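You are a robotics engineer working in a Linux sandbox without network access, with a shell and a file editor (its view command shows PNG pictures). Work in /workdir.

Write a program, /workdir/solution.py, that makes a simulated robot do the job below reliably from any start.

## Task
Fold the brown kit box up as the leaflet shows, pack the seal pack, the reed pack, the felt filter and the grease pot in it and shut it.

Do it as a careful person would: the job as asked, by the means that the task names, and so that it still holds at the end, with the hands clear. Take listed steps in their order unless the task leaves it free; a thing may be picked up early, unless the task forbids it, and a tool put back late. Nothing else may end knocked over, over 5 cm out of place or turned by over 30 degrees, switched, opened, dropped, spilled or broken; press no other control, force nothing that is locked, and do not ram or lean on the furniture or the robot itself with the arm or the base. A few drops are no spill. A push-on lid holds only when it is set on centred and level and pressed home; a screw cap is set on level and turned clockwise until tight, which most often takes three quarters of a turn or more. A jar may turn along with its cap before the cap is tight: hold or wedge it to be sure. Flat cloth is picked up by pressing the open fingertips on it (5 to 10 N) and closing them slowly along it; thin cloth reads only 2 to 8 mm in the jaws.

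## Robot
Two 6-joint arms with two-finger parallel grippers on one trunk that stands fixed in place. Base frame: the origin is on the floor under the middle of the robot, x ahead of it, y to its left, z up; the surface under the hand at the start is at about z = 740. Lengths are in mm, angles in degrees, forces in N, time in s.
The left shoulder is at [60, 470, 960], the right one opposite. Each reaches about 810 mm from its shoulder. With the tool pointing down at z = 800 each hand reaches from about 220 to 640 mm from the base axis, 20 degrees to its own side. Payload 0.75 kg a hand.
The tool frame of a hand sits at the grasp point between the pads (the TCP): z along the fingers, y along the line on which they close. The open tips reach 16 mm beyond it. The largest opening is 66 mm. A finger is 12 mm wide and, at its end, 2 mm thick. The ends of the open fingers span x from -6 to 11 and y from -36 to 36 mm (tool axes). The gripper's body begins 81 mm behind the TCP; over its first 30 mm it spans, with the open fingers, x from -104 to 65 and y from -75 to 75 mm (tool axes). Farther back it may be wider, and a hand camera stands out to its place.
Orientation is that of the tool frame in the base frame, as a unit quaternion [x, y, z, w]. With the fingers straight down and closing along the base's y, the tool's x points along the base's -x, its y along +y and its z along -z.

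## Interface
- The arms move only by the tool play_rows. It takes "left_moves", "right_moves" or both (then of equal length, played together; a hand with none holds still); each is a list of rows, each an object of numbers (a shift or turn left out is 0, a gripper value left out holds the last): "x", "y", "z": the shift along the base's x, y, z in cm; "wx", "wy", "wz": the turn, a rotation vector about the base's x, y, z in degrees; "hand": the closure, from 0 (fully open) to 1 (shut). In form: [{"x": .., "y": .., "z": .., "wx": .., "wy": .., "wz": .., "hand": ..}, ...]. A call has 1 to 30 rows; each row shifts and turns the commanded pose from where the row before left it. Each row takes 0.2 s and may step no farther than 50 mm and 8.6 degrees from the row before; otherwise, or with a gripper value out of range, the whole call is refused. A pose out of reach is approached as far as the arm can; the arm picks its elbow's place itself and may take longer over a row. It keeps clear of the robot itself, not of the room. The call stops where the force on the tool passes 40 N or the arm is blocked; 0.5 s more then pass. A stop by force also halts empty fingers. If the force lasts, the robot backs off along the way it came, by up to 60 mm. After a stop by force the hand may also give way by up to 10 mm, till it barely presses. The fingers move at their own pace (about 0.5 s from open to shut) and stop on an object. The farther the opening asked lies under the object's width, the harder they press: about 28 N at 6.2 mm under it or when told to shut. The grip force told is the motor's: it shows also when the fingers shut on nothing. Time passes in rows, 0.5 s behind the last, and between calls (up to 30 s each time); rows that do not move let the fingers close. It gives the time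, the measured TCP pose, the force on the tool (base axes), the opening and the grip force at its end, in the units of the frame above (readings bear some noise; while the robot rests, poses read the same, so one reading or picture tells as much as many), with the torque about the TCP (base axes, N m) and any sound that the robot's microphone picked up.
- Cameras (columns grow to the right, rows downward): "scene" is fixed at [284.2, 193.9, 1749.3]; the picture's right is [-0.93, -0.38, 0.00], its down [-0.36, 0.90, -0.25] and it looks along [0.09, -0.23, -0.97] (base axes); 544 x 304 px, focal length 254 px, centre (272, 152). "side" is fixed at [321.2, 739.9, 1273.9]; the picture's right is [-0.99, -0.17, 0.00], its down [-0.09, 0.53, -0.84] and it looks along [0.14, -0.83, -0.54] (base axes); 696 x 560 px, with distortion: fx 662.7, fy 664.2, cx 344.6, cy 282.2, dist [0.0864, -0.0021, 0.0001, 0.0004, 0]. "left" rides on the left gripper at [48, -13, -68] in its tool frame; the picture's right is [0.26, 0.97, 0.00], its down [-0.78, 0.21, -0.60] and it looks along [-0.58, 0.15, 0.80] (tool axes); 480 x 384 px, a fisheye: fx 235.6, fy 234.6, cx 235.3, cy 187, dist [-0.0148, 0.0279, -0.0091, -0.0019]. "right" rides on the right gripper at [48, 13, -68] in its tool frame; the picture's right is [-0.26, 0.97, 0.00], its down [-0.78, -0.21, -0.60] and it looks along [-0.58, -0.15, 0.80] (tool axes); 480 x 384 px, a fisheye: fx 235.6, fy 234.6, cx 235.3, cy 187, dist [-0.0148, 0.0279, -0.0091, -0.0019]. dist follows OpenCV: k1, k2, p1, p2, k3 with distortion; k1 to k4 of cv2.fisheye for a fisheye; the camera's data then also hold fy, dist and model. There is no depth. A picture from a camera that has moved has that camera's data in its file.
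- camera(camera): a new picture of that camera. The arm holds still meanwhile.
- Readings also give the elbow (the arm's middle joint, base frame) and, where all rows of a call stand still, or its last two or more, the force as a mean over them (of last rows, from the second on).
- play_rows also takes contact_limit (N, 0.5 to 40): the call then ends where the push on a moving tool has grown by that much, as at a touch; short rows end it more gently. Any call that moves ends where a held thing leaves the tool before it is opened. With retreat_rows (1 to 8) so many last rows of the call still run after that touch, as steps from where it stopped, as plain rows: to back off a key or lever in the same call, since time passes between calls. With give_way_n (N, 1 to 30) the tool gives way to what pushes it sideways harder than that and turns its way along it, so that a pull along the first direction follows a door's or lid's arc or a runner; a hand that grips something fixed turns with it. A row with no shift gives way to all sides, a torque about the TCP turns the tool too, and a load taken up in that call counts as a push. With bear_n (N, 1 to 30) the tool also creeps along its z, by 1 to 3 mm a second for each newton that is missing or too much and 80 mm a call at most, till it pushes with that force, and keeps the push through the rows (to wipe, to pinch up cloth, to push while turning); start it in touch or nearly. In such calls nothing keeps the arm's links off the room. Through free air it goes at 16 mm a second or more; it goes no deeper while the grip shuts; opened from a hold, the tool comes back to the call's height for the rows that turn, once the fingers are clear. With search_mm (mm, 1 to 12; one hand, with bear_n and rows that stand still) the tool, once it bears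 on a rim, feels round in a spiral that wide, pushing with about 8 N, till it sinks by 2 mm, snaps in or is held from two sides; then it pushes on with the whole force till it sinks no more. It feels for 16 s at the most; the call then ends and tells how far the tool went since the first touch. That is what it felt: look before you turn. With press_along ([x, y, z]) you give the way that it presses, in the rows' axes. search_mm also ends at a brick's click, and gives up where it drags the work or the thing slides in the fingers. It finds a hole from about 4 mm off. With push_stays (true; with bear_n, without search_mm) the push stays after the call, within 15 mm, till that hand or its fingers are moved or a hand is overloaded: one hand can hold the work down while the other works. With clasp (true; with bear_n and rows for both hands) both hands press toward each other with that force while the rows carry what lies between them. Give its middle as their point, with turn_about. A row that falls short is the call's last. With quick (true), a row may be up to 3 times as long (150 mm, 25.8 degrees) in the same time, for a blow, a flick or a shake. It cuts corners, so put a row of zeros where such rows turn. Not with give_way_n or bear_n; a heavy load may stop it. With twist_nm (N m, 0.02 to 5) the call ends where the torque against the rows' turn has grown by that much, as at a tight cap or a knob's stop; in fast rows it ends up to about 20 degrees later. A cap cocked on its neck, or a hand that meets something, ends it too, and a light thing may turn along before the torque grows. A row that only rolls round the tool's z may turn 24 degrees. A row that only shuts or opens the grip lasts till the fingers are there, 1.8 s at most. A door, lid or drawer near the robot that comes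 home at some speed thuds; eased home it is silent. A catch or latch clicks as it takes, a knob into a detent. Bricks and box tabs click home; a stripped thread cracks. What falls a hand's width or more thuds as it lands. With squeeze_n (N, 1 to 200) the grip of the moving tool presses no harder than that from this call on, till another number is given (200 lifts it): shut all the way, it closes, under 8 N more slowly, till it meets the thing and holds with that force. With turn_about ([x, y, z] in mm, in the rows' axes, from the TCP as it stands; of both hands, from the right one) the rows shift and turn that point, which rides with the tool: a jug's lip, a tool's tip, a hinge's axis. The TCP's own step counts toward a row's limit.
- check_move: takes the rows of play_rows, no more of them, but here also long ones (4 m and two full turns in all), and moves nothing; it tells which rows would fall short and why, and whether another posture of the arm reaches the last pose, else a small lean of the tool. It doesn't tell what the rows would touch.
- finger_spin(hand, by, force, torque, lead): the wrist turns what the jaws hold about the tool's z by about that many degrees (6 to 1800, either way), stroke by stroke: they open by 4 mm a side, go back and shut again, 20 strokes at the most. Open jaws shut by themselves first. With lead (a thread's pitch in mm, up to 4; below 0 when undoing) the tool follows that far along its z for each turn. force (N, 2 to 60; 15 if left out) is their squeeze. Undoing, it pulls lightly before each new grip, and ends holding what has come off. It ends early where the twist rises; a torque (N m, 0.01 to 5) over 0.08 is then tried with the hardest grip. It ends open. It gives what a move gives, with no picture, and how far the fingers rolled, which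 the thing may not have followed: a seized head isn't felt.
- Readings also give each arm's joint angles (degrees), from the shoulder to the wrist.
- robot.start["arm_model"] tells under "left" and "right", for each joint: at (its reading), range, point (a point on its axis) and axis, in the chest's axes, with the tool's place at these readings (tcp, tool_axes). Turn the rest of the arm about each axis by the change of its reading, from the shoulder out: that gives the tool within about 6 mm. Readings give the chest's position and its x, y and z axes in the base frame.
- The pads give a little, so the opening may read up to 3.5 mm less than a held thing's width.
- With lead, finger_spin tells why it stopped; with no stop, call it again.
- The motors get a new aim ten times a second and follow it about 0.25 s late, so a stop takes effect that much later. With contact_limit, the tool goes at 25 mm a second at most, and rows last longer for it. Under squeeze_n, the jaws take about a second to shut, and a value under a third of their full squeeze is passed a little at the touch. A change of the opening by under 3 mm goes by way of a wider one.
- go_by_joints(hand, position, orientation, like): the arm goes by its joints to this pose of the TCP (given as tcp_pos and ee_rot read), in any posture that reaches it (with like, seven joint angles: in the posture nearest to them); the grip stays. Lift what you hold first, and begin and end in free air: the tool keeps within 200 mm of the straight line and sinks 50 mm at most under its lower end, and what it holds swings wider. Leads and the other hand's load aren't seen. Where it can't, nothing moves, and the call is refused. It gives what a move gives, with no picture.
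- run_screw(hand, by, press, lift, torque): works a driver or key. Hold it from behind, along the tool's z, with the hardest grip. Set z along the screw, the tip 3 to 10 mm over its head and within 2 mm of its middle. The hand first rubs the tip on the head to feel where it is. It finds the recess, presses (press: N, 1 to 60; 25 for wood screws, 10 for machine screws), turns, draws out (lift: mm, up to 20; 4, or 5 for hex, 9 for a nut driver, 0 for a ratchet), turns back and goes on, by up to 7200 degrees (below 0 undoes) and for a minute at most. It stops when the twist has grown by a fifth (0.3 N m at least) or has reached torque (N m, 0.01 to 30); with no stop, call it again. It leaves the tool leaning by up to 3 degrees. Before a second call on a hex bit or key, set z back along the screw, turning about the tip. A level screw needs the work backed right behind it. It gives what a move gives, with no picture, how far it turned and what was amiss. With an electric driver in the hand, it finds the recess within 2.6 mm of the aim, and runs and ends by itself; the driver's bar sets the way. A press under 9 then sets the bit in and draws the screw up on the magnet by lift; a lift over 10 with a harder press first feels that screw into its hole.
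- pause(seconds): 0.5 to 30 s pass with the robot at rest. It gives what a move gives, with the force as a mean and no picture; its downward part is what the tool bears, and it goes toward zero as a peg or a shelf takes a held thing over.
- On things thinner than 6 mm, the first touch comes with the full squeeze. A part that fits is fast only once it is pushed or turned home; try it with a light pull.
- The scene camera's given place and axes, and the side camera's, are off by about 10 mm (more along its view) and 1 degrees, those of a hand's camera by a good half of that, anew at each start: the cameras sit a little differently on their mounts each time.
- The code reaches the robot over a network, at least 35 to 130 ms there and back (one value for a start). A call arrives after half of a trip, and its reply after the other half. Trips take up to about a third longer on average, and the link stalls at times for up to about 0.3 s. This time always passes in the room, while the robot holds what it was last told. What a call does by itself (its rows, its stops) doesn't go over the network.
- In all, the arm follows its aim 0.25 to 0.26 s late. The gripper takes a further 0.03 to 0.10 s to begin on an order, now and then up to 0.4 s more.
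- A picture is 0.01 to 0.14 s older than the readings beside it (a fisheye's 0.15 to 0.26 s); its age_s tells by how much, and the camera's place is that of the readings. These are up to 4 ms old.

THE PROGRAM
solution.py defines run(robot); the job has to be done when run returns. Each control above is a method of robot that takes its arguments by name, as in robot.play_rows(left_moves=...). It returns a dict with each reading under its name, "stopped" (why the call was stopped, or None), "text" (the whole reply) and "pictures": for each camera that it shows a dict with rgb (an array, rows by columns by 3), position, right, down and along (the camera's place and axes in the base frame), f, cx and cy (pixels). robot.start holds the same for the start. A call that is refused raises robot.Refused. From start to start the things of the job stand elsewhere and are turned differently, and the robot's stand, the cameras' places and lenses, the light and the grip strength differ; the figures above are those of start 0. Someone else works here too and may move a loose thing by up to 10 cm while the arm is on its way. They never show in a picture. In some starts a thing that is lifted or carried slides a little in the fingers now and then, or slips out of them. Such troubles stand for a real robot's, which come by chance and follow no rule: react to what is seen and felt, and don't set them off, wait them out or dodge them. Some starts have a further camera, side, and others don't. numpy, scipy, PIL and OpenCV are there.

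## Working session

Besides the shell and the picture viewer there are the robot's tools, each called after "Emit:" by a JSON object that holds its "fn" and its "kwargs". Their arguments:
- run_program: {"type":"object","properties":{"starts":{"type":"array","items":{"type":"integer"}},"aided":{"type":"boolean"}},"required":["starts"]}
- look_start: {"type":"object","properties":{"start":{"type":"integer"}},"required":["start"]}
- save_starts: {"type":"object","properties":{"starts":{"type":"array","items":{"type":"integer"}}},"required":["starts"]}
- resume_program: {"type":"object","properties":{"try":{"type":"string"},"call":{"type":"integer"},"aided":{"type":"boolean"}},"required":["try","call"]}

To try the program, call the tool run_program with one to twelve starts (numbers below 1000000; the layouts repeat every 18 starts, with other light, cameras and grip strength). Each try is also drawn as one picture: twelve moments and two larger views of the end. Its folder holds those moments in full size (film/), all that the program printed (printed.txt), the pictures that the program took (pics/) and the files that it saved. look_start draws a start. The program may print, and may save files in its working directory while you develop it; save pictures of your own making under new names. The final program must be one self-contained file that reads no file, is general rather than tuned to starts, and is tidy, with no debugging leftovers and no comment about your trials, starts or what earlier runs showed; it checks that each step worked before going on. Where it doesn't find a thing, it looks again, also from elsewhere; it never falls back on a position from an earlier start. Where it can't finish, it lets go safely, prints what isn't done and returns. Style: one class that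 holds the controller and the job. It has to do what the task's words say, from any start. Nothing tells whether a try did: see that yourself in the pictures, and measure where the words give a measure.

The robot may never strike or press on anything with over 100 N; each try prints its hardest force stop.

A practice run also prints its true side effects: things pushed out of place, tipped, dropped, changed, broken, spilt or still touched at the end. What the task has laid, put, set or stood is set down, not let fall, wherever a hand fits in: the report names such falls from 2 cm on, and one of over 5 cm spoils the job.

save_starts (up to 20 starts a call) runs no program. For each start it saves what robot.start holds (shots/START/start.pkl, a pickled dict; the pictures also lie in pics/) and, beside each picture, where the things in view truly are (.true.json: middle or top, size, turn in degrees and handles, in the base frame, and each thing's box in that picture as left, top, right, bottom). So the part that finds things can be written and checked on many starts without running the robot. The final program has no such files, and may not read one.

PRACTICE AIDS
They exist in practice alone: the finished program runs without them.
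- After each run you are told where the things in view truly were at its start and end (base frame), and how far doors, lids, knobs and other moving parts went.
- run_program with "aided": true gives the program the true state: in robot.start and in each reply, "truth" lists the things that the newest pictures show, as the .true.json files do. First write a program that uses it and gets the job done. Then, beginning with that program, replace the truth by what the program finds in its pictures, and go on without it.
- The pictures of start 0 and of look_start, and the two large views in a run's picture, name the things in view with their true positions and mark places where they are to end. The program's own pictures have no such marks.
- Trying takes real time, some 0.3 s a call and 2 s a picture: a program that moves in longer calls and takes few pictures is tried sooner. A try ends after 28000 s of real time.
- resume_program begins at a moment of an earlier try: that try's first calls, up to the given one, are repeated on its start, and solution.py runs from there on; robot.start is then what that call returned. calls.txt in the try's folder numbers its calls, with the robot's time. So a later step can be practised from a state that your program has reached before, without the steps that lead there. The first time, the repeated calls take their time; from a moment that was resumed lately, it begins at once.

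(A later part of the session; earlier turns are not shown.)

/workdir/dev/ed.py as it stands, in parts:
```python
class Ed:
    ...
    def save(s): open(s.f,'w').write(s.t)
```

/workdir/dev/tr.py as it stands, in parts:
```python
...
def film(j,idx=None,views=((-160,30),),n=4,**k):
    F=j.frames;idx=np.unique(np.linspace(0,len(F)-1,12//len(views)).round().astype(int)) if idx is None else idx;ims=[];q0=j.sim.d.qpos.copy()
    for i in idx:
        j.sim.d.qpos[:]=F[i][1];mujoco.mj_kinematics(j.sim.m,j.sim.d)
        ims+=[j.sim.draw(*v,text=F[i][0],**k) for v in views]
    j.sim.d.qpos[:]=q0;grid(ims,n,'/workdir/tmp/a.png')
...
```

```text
truly, at the start (base frame, mm): brown kit box middle [422.0, -21.0, 741.0], turned 10.0 degrees; seal pack middle [563.0, 314.0, 750.0], turned 174.0 degrees; brown kit box inside top [422.0, -19.0, 743.0], turned 10.0 degrees; reed pack middle [351.0, 366.0, 749.0], turned 168.0 degrees; felt filter middle [306.0, -240.0, 750.0], turned -142.0 degrees; grease pot middle [504.0, -272.0, 750.0], turned -160.0 degrees; brown kit box lid middle [385.0, 187.0, 741.0], turned to 0.0 degrees (shut 90.0, open 0.0); brown kit box lid flap middle [368.0, 284.0, 741.0], turned to 0.0 degrees (shut 90.0, open 0.0); brown kit box left lid wing middle [279.0, 172.0, 741.0], turned to 0.0 degrees (shut 90.0, open 0.0); brown kit box right lid wing middle [490.0, 209.0, 741.0], turned to 0.0 degrees (shut 90.0, open 0.0); brown kit box left front ear middle [325.0, -147.0, 741.0], turned to -0.0 degrees (shut 90.0, open 0.0); brown kit box back wall middle [403.0, 86.0, 741.0], turned to -0.0 degrees (shut 90.0, open 0.0); brown kit box left side middle [306.0, -41.0, 741.0], turned to 0.0 degrees (shut 90.0, open 0.0); brown kit box front wall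 middle [441.0, -127.0, 741.0], turned to -0.0 degrees (shut 90.0, open 0.0); brown kit box left back ear middle [287.0, 65.0, 741.0], turned to 0.0 degrees (shut 90.0, open 0.0); brown kit box wall top middle [446.0, -157.0, 741.0], turned to -0.0 degrees (shut 90.0, open 0.0)
truly, at the end (base frame, mm): brown kit box middle [430.0, -70.0, 741.0], turned -2.0 degrees; seal pack middle [399.0, -94.0, 753.0], turned -92.0 degrees; brown kit box inside top [430.0, -68.0, 743.0], turned -2.0 degrees; reed pack middle [468.0, -96.0, 752.0], turned -91.0 degrees; felt filter middle [472.0, -30.0, 753.0], turned -54.0 degrees; grease pot middle [412.0, -29.0, 753.0], turned -72.0 degrees; brown kit box wall top middle [427.0, -148.0, 794.0], turned to 92.5 degrees (shut 90.0, open 0.0); brown kit box left front ear middle [365.0, -146.0, 767.0], turned to 89.6 degrees (shut 90.0, open 0.0); brown kit box front wall middle [427.0, -152.0, 768.0], turned to 89.5 degrees (shut 90.0, open 0.0); brown kit box inner wall middle [427.0, -144.0, 768.0], turned to 86.7 degrees (shut 90.0, open 0.0); brown kit box lid flap middle [427.0, -140.0, 768.0], turned to 86.0 degrees (shut 90.0, open 0.0); brown kit box right front ear middle [489.0, -150.0, 768.0], turned to 89.6 degrees (shut 90.0, open 0.0)
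truly, parts that move: brown kit box lid turns from 90 (shut) to 0 (open) degrees: 0 at the start, -0.7 to 93.9 on the way, 93.8 at the end; brown kit box lid flap turns from 90 (shut) to 0 (open) degrees: 0 at the start, 0 to 124.9 on the way, 86 at the end; brown kit box left lid wing turns from 90 (shut) to 0 (open) degrees: 0 at the start, 0 to 163.8 on the way, 93.4 at the end; brown kit box right lid wing turns from 90 (shut) to 0 (open) degrees: 0 at the start, 0 to 163.8 on the way, 97.3 at the end; brown kit box left front ear turns from 90 (shut) to 0 (open) degrees: -0 at the start, -45.5 to 143.1 on the way, 89.6 at the end; brown kit box back wall turns from 90 (shut) to 0 (open) degrees: -0 at the start, -0.1 to 90.5 on the way, 87.7 at the end; brown kit box left side turns from 90 (shut) to 0 (open) degrees: 0 at the start, 0 to 151 on the way, 91.2 at the end; brown kit box front wall turns from 90 (shut) to 0 (open) degrees: -0 at the start, -0.1 to 90.6 on the way, 89.5 at the end
The box is folded, packed and shut.

start 410: the program ran to its end; ended at 1442 s after 604 calls; force stops 0; side effects: none; picture: runs/108_start410/film.png
truly, at the start (base frame, mm): brown kit box middle [461.0, -44.0, 741.0], turned 0.0 degrees; seal pack middle [652.0, 192.0, 750.0], turned 137.0 degrees; brown kit box inside top [461.0, -42.0, 743.0], turned 0.0 degrees; reed pack middle [373.0, 323.0, 749.0], turned -170.0 degrees; felt filter middle [489.0, -421.0, 750.0], turned -141.0 degrees; grease pot middle [291.0, -277.0, 750.0], turned -31.0 degrees; brown kit box left front ear middle [343.0, -152.0, 741.0], turned to -0.0 degrees (shut 90.0, open 0.0); brown kit box inner wall middle [462.0, -211.0, 741.0], turned to -0.0 degrees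 (shut 90.0, open 0.0); brown kit box wall top middle [461.0, -182.0, 741.0], turned to -0.0 degrees (shut 90.0, open 0.0); brown kit box front wall middle [461.0, -152.0, 741.0], turned to -0.0 degrees (shut 90.0, open 0.0); brown kit box left back ear middle [343.0, 63.0, 741.0], turned to 0.0 degrees (shut 90.0, open 0.0); brown kit box left lid wing middle [353.0, 171.0, 741.0], turned to 0.0 degrees (shut 90.0, open 0.0); brown kit box left side middle [343.0, -44.0, 741.0], turned to 0.0 degrees (shut 90.0, open 0.0); brown kit box back wall middle [461.0, 64.0, 741.0], turned to -0.0 degrees (shut 90.0, open 0.0); brown kit box lid middle [461.0, 167.0, 741.0], turned to 0.0 degrees (shut 90.0, open 0.0); brown kit box right front ear middle [579.0, -151.0, 741.0], turned to -0.0 degrees (shut 90.0, open 0.0)
truly, at the end (base frame, mm): brown kit box middle [427.0, -65.0, 741.0], turned 0.0 degrees; seal pack middle [398.0, -92.0, 753.0], turned -90.0 degrees; brown kit box inside top [427.0, -63.0, 743.0], turned 0.0 degrees; reed pack middle [465.0, -91.0, 752.0], turned -90.0 degrees; felt filter middle [466.0, -25.0, 753.0], turned -51.0 degrees; grease pot middle [407.0, -26.0, 753.0], turned 62.0 degrees; brown kit box wall top middle [426.0, -144.0, 794.0], turned to 93.9 degrees (shut 90.0, open 0.0); brown kit box left front ear middle [364.0, -143.0, 768.0], turned to 89.6 degrees (shut 90.0, open 0.0); brown kit box front wall middle [426.0, -147.0, 768.0], turned to 89.5 degrees (shut 90.0, open 0.0); brown kit box inner wall middle [426.0, -140.0, 768.0], turned to 85.4 degrees (shut 90.0, open 0.0); brown kit box lid flap middle [426.0, -135.0, 771.0], turned to 87.0 degrees (shut 90.0, open 0.0); brown kit box right front ear middle [489.0,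 -144.0, 768.0], turned to 89.6 degrees (shut 90.0, open 0.0)
truly, parts that move: brown kit box left front ear turns from 90 (shut) to 0 (open) degrees: -0 at the start, -54 to 143 on the way, 89.6 at the end; brown kit box inner wall turns from 90 (shut) to 0 (open) degrees: -0 at the start, -0 to 109.1 on the way, 85.4 at the end; brown kit box wall top turns from 90 (shut) to 0 (open) degrees: -0 at the start, -0 to 97.8 on the way, 93.9 at the end; brown kit box front wall turns from 90 (shut) to 0 (open) degrees: -0 at the start, -0.8 to 90.9 on the way, 89.5 at the end; brown kit box left back ear turns from 90 (shut) to 0 (open) degrees: 0 at the start, -53.9 to 148.6 on the way, 89.5 at the end; brown kit box left lid wing turns from 90 (shut) to 0 (open) degrees: 0 at the start, 0 to 161.7 on the way, 93.6 at the end; brown kit box left side turns from 90 (shut) to 0 (open) degrees: 0 at the start, 0 to 153.4 on the way, 90.5 at the end; brown kit box back wall turns from 90 (shut) to 0 (open) degrees: -0 at the start, -0.1 to 90.5 on the way, 87.7 at the end
The box is folded, packed and shut.

start 411: the program ran to its end; ended at 1349 s after 569 calls; force stops 0; side effects: none; picture: runs/108_start411/film.png
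truly, at the start (base frame, mm): brown kit box middle [470.0, 70.0, 741.0], turned -178.0 degrees; seal pack middle [543.0, 387.0, 750.0], turned -98.0 degrees; brown kit box inside top [470.0, 68.0, 743.0], turned -178.0 degrees; reed pack middle [656.0, 502.0, 749.0], turned -177.0 degrees; felt filter middle [705.0, -194.0, 750.0], turned 151.0 degrees; grease pot middle [441.0, -320.0, 750.0], turned -157.0 degrees; brown kit box inner wall middle [464.0, 237.0, 741.0], turned to -0.0 degrees (shut 90.0, open 0.0); brown kit box right front ear middle [348.0, 173.0, 741.0], turned to -0.0 degrees (shut 90.0, open 0.0); brown kit box wall top middle [465.0, 208.0, 741.0], turned to -0.0 degrees (shut 90.0, open 0.0); brown kit box front wall middle [466.0, 178.0, 741.0], turned to -0.0 degrees (shut 90.0, open 0.0); brown kit box right back ear middle [355.0, -42.0, 741.0], turned to 0.0 degrees (shut 90.0, open 0.0); brown kit box right side middle [351.0, 66.0, 741.0], turned to 0.0 degrees (shut 90.0, open 0.0); brown kit box right lid wing middle [369.0, -148.0, 741.0], turned to 0.0 degrees (shut 90.0, open 0.0); brown kit box left front ear middle [584.0, 181.0, 741.0], turned to -0.0 degrees (shut 90.0, open 0.0); brown kit box back wall middle [473.0, -39.0, 741.0], turned to -0.0 degrees (shut 90.0, open 0.0); brown kit box lid middle [476.0, -142.0, 741.0], turned to 0.0 degrees (shut 90.0, open 0.0)
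truly, at the end (base frame, mm): brown kit box middle [425.0, 63.0, 741.0], turned -180.0 degrees; seal pack middle [453.0, 88.0, 753.0], turned 91.0 degrees; brown kit box inside top [425.0, 61.0, 743.0], turned -180.0 degrees; reed pack middle [383.0, 88.0, 752.0], turned 91.0 degrees; felt filter middle [385.0, 24.0, 753.0], turned 92.0 degrees; grease pot middle [446.0, 23.0, 753.0], turned 109.0 degrees; brown kit box wall top middle [424.0, 141.0, 794.0], turned to 94.2 degrees (shut 90.0, open 0.0); brown kit box right front ear middle [362.0, 141.0, 767.0], turned to 89.6 degrees (shut 90.0, open 0.0); brown kit box front wall middle [424.0, 145.0, 768.0], turned to 89.5 degrees (shut 90.0, open 0.0); brown kit box inner wall middle [424.0, 138.0, 768.0], turned to 85.1 degrees (shut 90.0, open 0.0); brown kit box lid flap middle [424.0, 133.0, 772.0], turned to 87.2 degrees (shut 90.0, open 0.0); brown kit box left front ear middle [486.0, 142.0, 768.0], turned to 89.6 degrees (shut 90.0, open 0.0)
truly, parts that move: brown kit box inner wall turns from 90 (shut) to 0 (open) degrees: -0 at the start, -0 to 111.1 on the way, 85.1 at the end; brown kit box right front ear turns from 90 (shut) to 0 (open) degrees: -0 at the start, -60.8 to 144.3 on the way, 89.6 at the end; brown kit box wall top turns from 90 (shut) to 0 (open) degrees: -0 at the start, -0 to 97.8 on the way, 94.2 at the end; brown kit box front wall turns from 90 (shut) to 0 (open) degrees: -0 at the start, -0.6 to 91 on the way, 89.5 at the end; brown kit box right back ear turns from 90 (shut) to 0 (open) degrees: 0 at the start, -60.8 to 145.8 on the way, 89.5 at the end; brown kit box right side turns from 90 (shut) to 0 (open) degrees: 0 at the start, 0 to 155.4 on the way, 91 at the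 end; brown kit box right lid wing turns from 90 (shut) to 0 (open) degrees: 0 at the start, 0 to 161.3 on the way, 94 at the end; brown kit box left front ear turns from 90 (shut) to 0 (open) degrees: -0 at the start, -64.7 to 145.9 on the way, 89.6 at the end
The box is folded, packed and shut.
```

```bash
cd /workdir; for d in runs/108_*; do echo "${d##*_start}: $(cut -c1-150 $d/printed.txt | tr '\n' ';')"; done
```

```text
400: The box is folded, packed and shut.;
401: The box is folded, packed and shut.;
402: The box is folded, packed and shut.;
403: The box is folded, packed and shut.;
404: The box is folded, packed and shut.;
405: The box is folded, packed and shut.;
406: The box is folded, packed and shut.;
407: The box is folded, packed and shut.;
408: The box is folded, packed and shut.;
409: The box is folded, packed and shut.;
410: The box is folded, packed and shut.;
411: The box is folded, packed and shut.;
```

```bash
cd /workdir && cmp solution.py tmp/ctx13/final108.py && echo same && wc -l solution.py && ls -d runs/108_* && ls runs/108_start400 runs/108_start400/film && python3 -c "
from PIL import Image
print(Image.open('runs/108_start400/film.png').size)"
```

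```text
same
1357 solution.py
runs/108_start400
runs/108_start401
runs/108_start402
runs/108_start403
runs/108_start404
runs/108_start405
runs/108_start406
runs/108_start407
runs/108_start408
runs/108_start409
runs/108_start410
runs/108_start411
runs/108_start400:
calls.txt
film
film.png
pics
printed.txt
solution.py

runs/108_start400/film:
00_0s.png
01_78s.png
02_177s.png
03_328s.png
04_552s.png
05_674s.png
06_750s.png
07_909s.png
08_1066s.png
09_1182s.png
10_1282s.png
11_1361s.png
(1280, 1000)
```

```bash
cd /workdir && grep -nE "open\(|pickle|np\.load|imread|imwrite|\.save\(|truth|start [0-9]|run [0-9]|TODO|debug" solution.py; grep -nE "^class |^def |^import|^from" solution.py
```

```text
7:import re
8:from collections import Counter, namedtuple
9:from functools import lru_cache, partial
10:from itertools import product
11:from types import SimpleNamespace
13:import cv2
14:import numpy as np
15:from scipy.ndimage import map_coordinates
16:from scipy.optimize import least_squares
17:from scipy.spatial.transform import Rotation
39:def sin(degrees):
43:def cos(degrees):
47:def unit(vector):
51:def about_z(degrees):
56:def about_y(degrees):
61:def turned(vector):
65:def turn_between(start, end):
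69:def leaning(u, v):
74:def bench_pose(point, fingers, camera, gap):
81:def home_pose(hand):
85:def forward(hand, q):
95:def inverse(hand, pose):
108:def within_reach(hand, pose, reach=592.0):
118:def pose_at(hand, q, gap=0.0):
123:def spare(q):
128:def with_wrist_set(hand, tip, q):
134:def moments(hand, q, push):
148:def raised(pose, height, **changes):
152:def clearance(pose, points):
168:def blank():
199:def width(name):
205:def crease_angle(name, angles):
211:def folded(name, angles):
221:def on_panel(name, angles, out, along=0.0, off=0.0):
228:def rim(outline):
242:def box_shape(angles):
253:def is_round(thing):
257:def thing_points(thing, place, scale=1.0):
271:def colours(rgb):
289:def project(view, points):
303:def cover(view, polygons):
311:def sample(image, pixels):
315:def box_cover(view, points):
320:def box_edges(view, points, radius):
344:def edge_misses(view, points, edges):
349:def climb(score, start, steps, rounds):
362:def softened(misses, scale):
367:def filled(view, mask):
377:def thing_evidence(view, thing):
388:def thing_cover(view, thing, place):
392:def spot(view, thing, floor=0):
432:class Setback(Exception):
436:class KitBoxJob:
1356:def run(robot):
```

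```bash
cd /workdir && mkdir -p tmp/ctx14 && for n in 400 401 402 403 404 405 406 407 408 409 410 411; do cmp solution.py runs/108_start$n/solution.py; echo "$n: $(cat runs/108_start$n/printed.txt | tail -3)"; done; python3 -c "
from PIL import Image, ImageDraw
for k,rng in enumerate([range(400,406),range(406,412)]):
    M=Image.new('RGB',(1920,900))
    for i,n in enumerate(rng):
        im=Image.open(f'runs/108_start{n}/film.png').convert('RGB').crop((0,600,1280,1000)).resize((960,300),Image.LANCZOS)
        ImageDraw.Draw(im).text((5,285),str(n),fill=(255,0,0))
        M.paste(im,((i%2)*960,(i//2)*300))
    M.save(f'tmp/ctx14/end{k}.png')
import glob
M=Image.new('RGB',(1920,1200))
for i,n in enumerate(range(400,412)):
    f=sorted(glob.glob(f'runs/108_start{n}/film/*.png'))[-1]
    im=Image.open(f).convert('RGB'); 
    if i==0: print(im.size)
    im=im.resize((480,400) if False else (480,int(480*im.size[1]/im.size[0])),Image.LANCZOS)
    ImageDraw.Draw(im).text((5,5),str(n),fill=(255,0,0))
    M.paste(im,((i%4)*480,(i//4)*400))
M.save('tmp/ctx14/last.png')
"
```

```text
400: The box is folded, packed and shut.
401: The box is folded, packed and shut.
402: The box is folded, packed and shut.
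403: The box is folded, packed and shut.
404: The box is folded, packed and shut.
405: The box is folded, packed and shut.
406: The box is folded, packed and shut.
407: The box is folded, packed and shut.
408: The box is folded, packed and shut.
409: The box is folded, packed and shut.
410: The box is folded, packed and shut.
411: The box is folded, packed and shut.
(640, 400)
```

View /workdir/runs/108_start400/film.png

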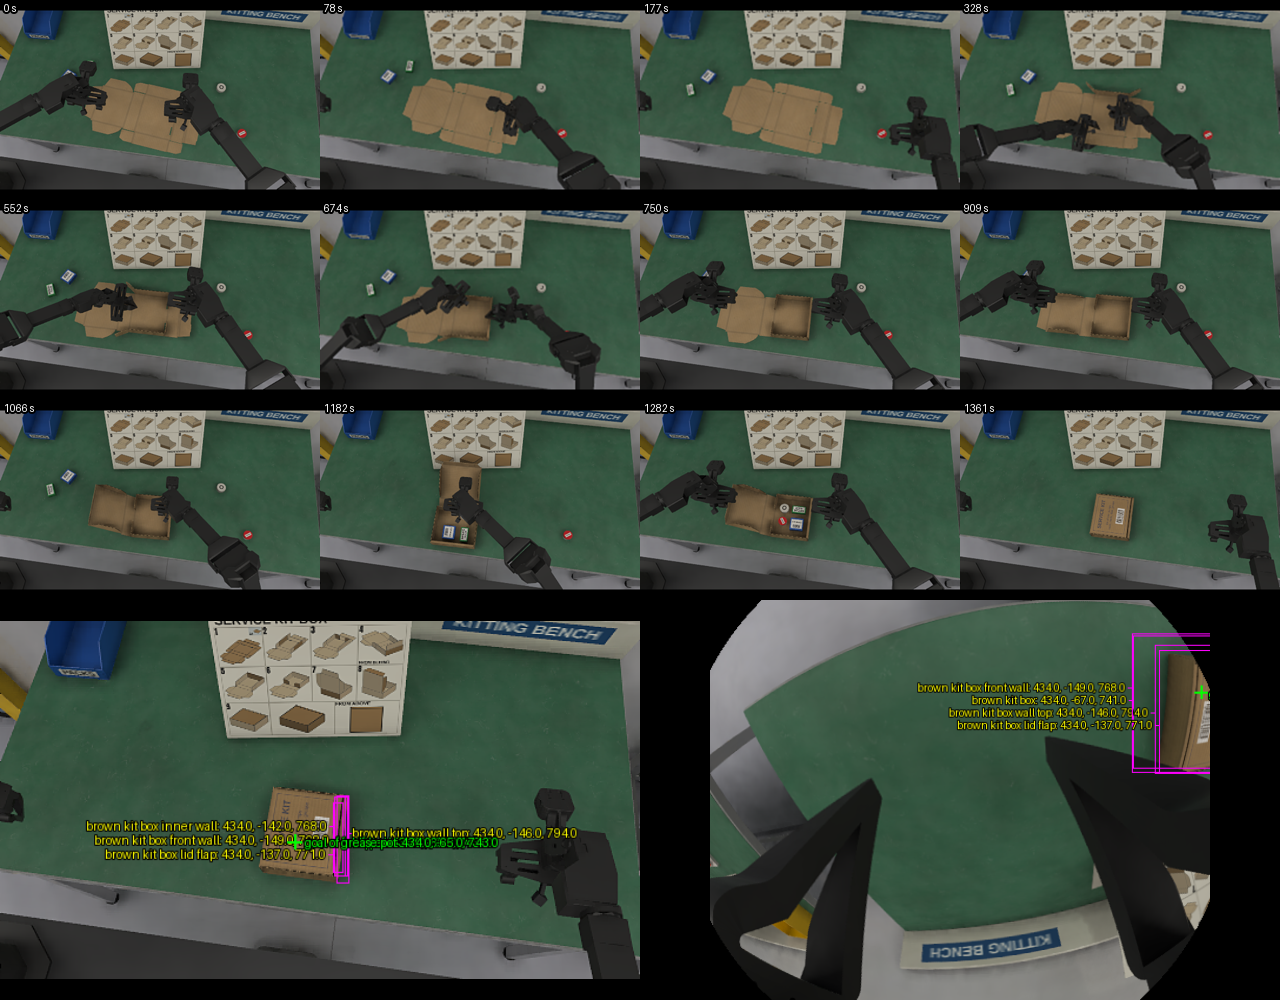

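View /workdir/tmp/ctx14/last.png

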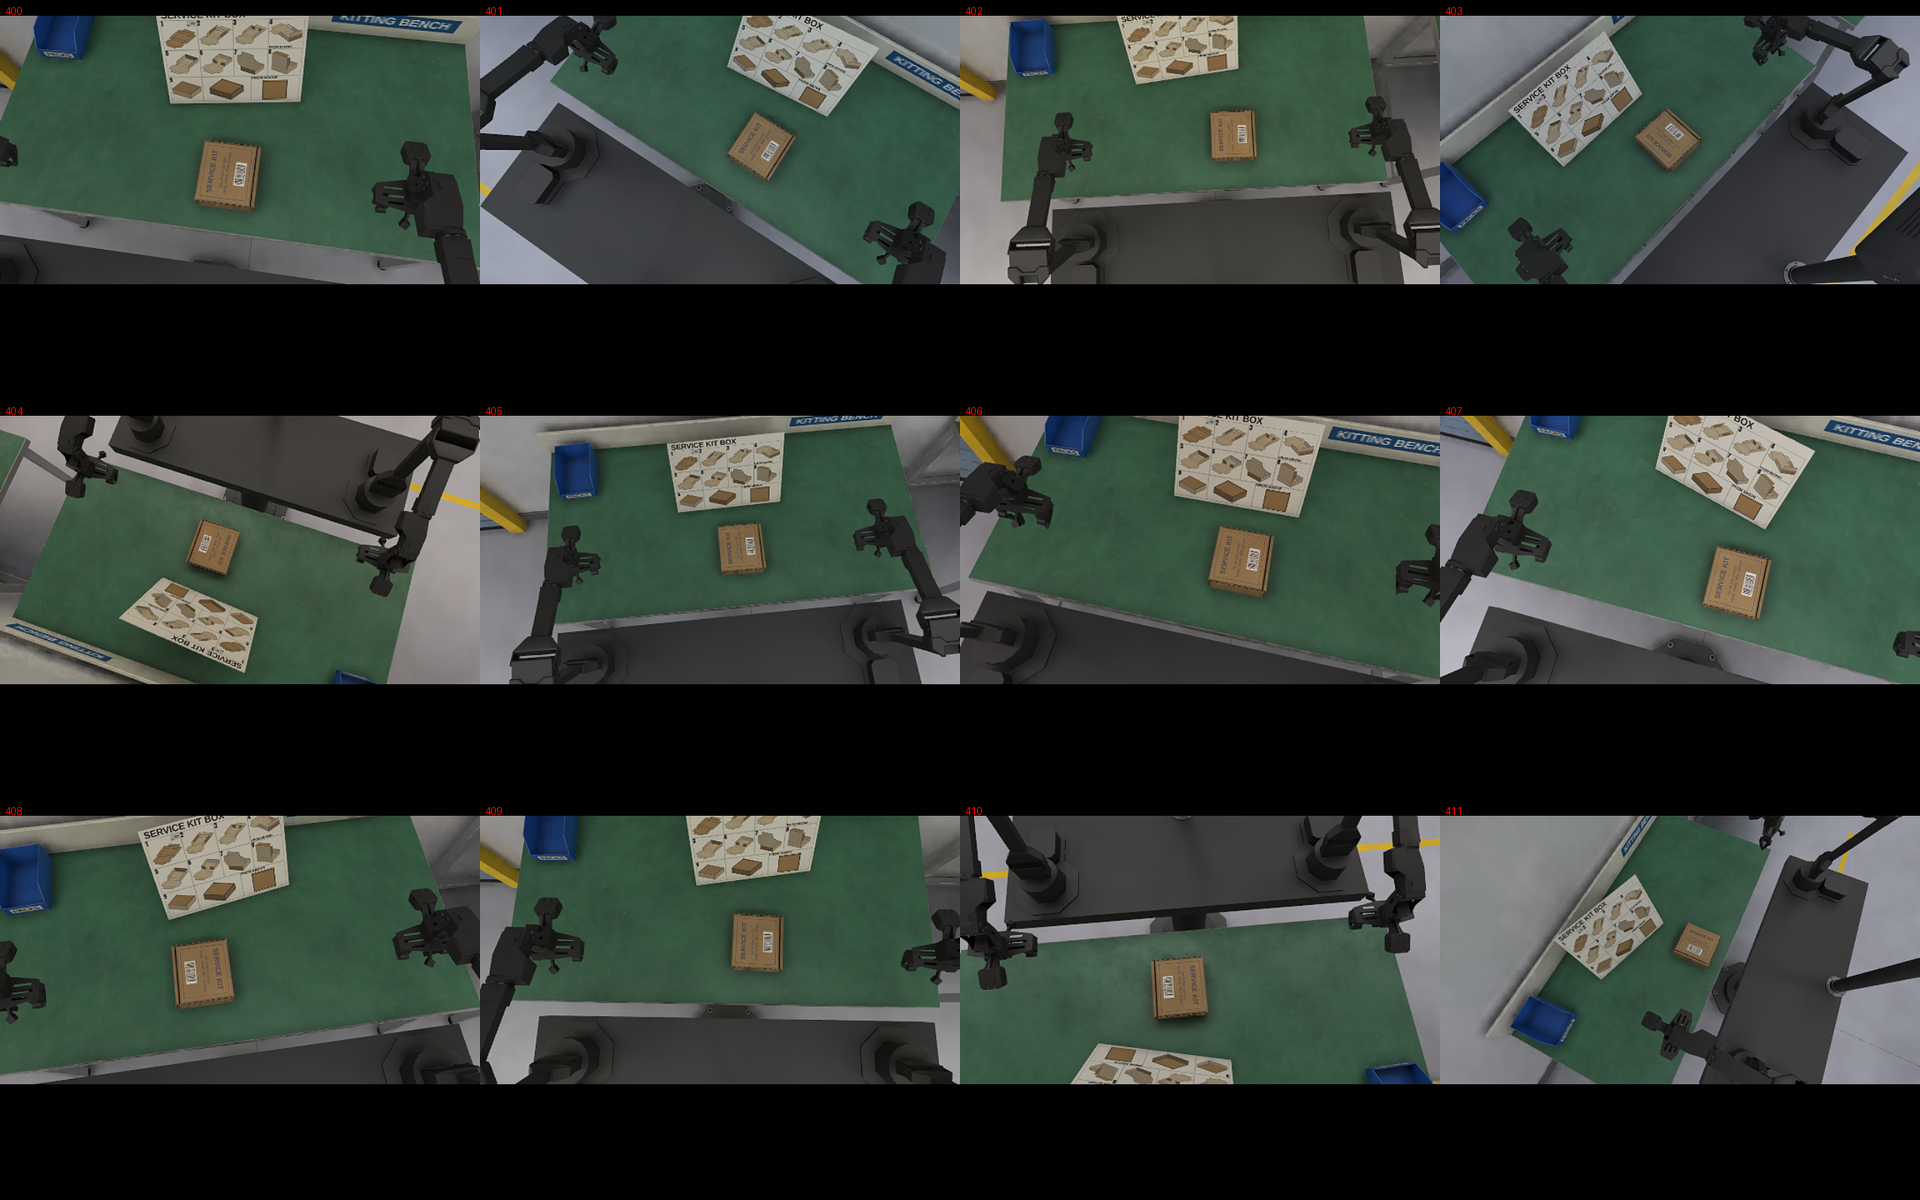

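```bash
cd /workdir && cmp solution.py tmp/ctx13/final108.py && cmp solution.py runs/108_start411/solution.py && echo "solution.py is the program of run 108"
```

```text
solution.py is the program of run 108
```

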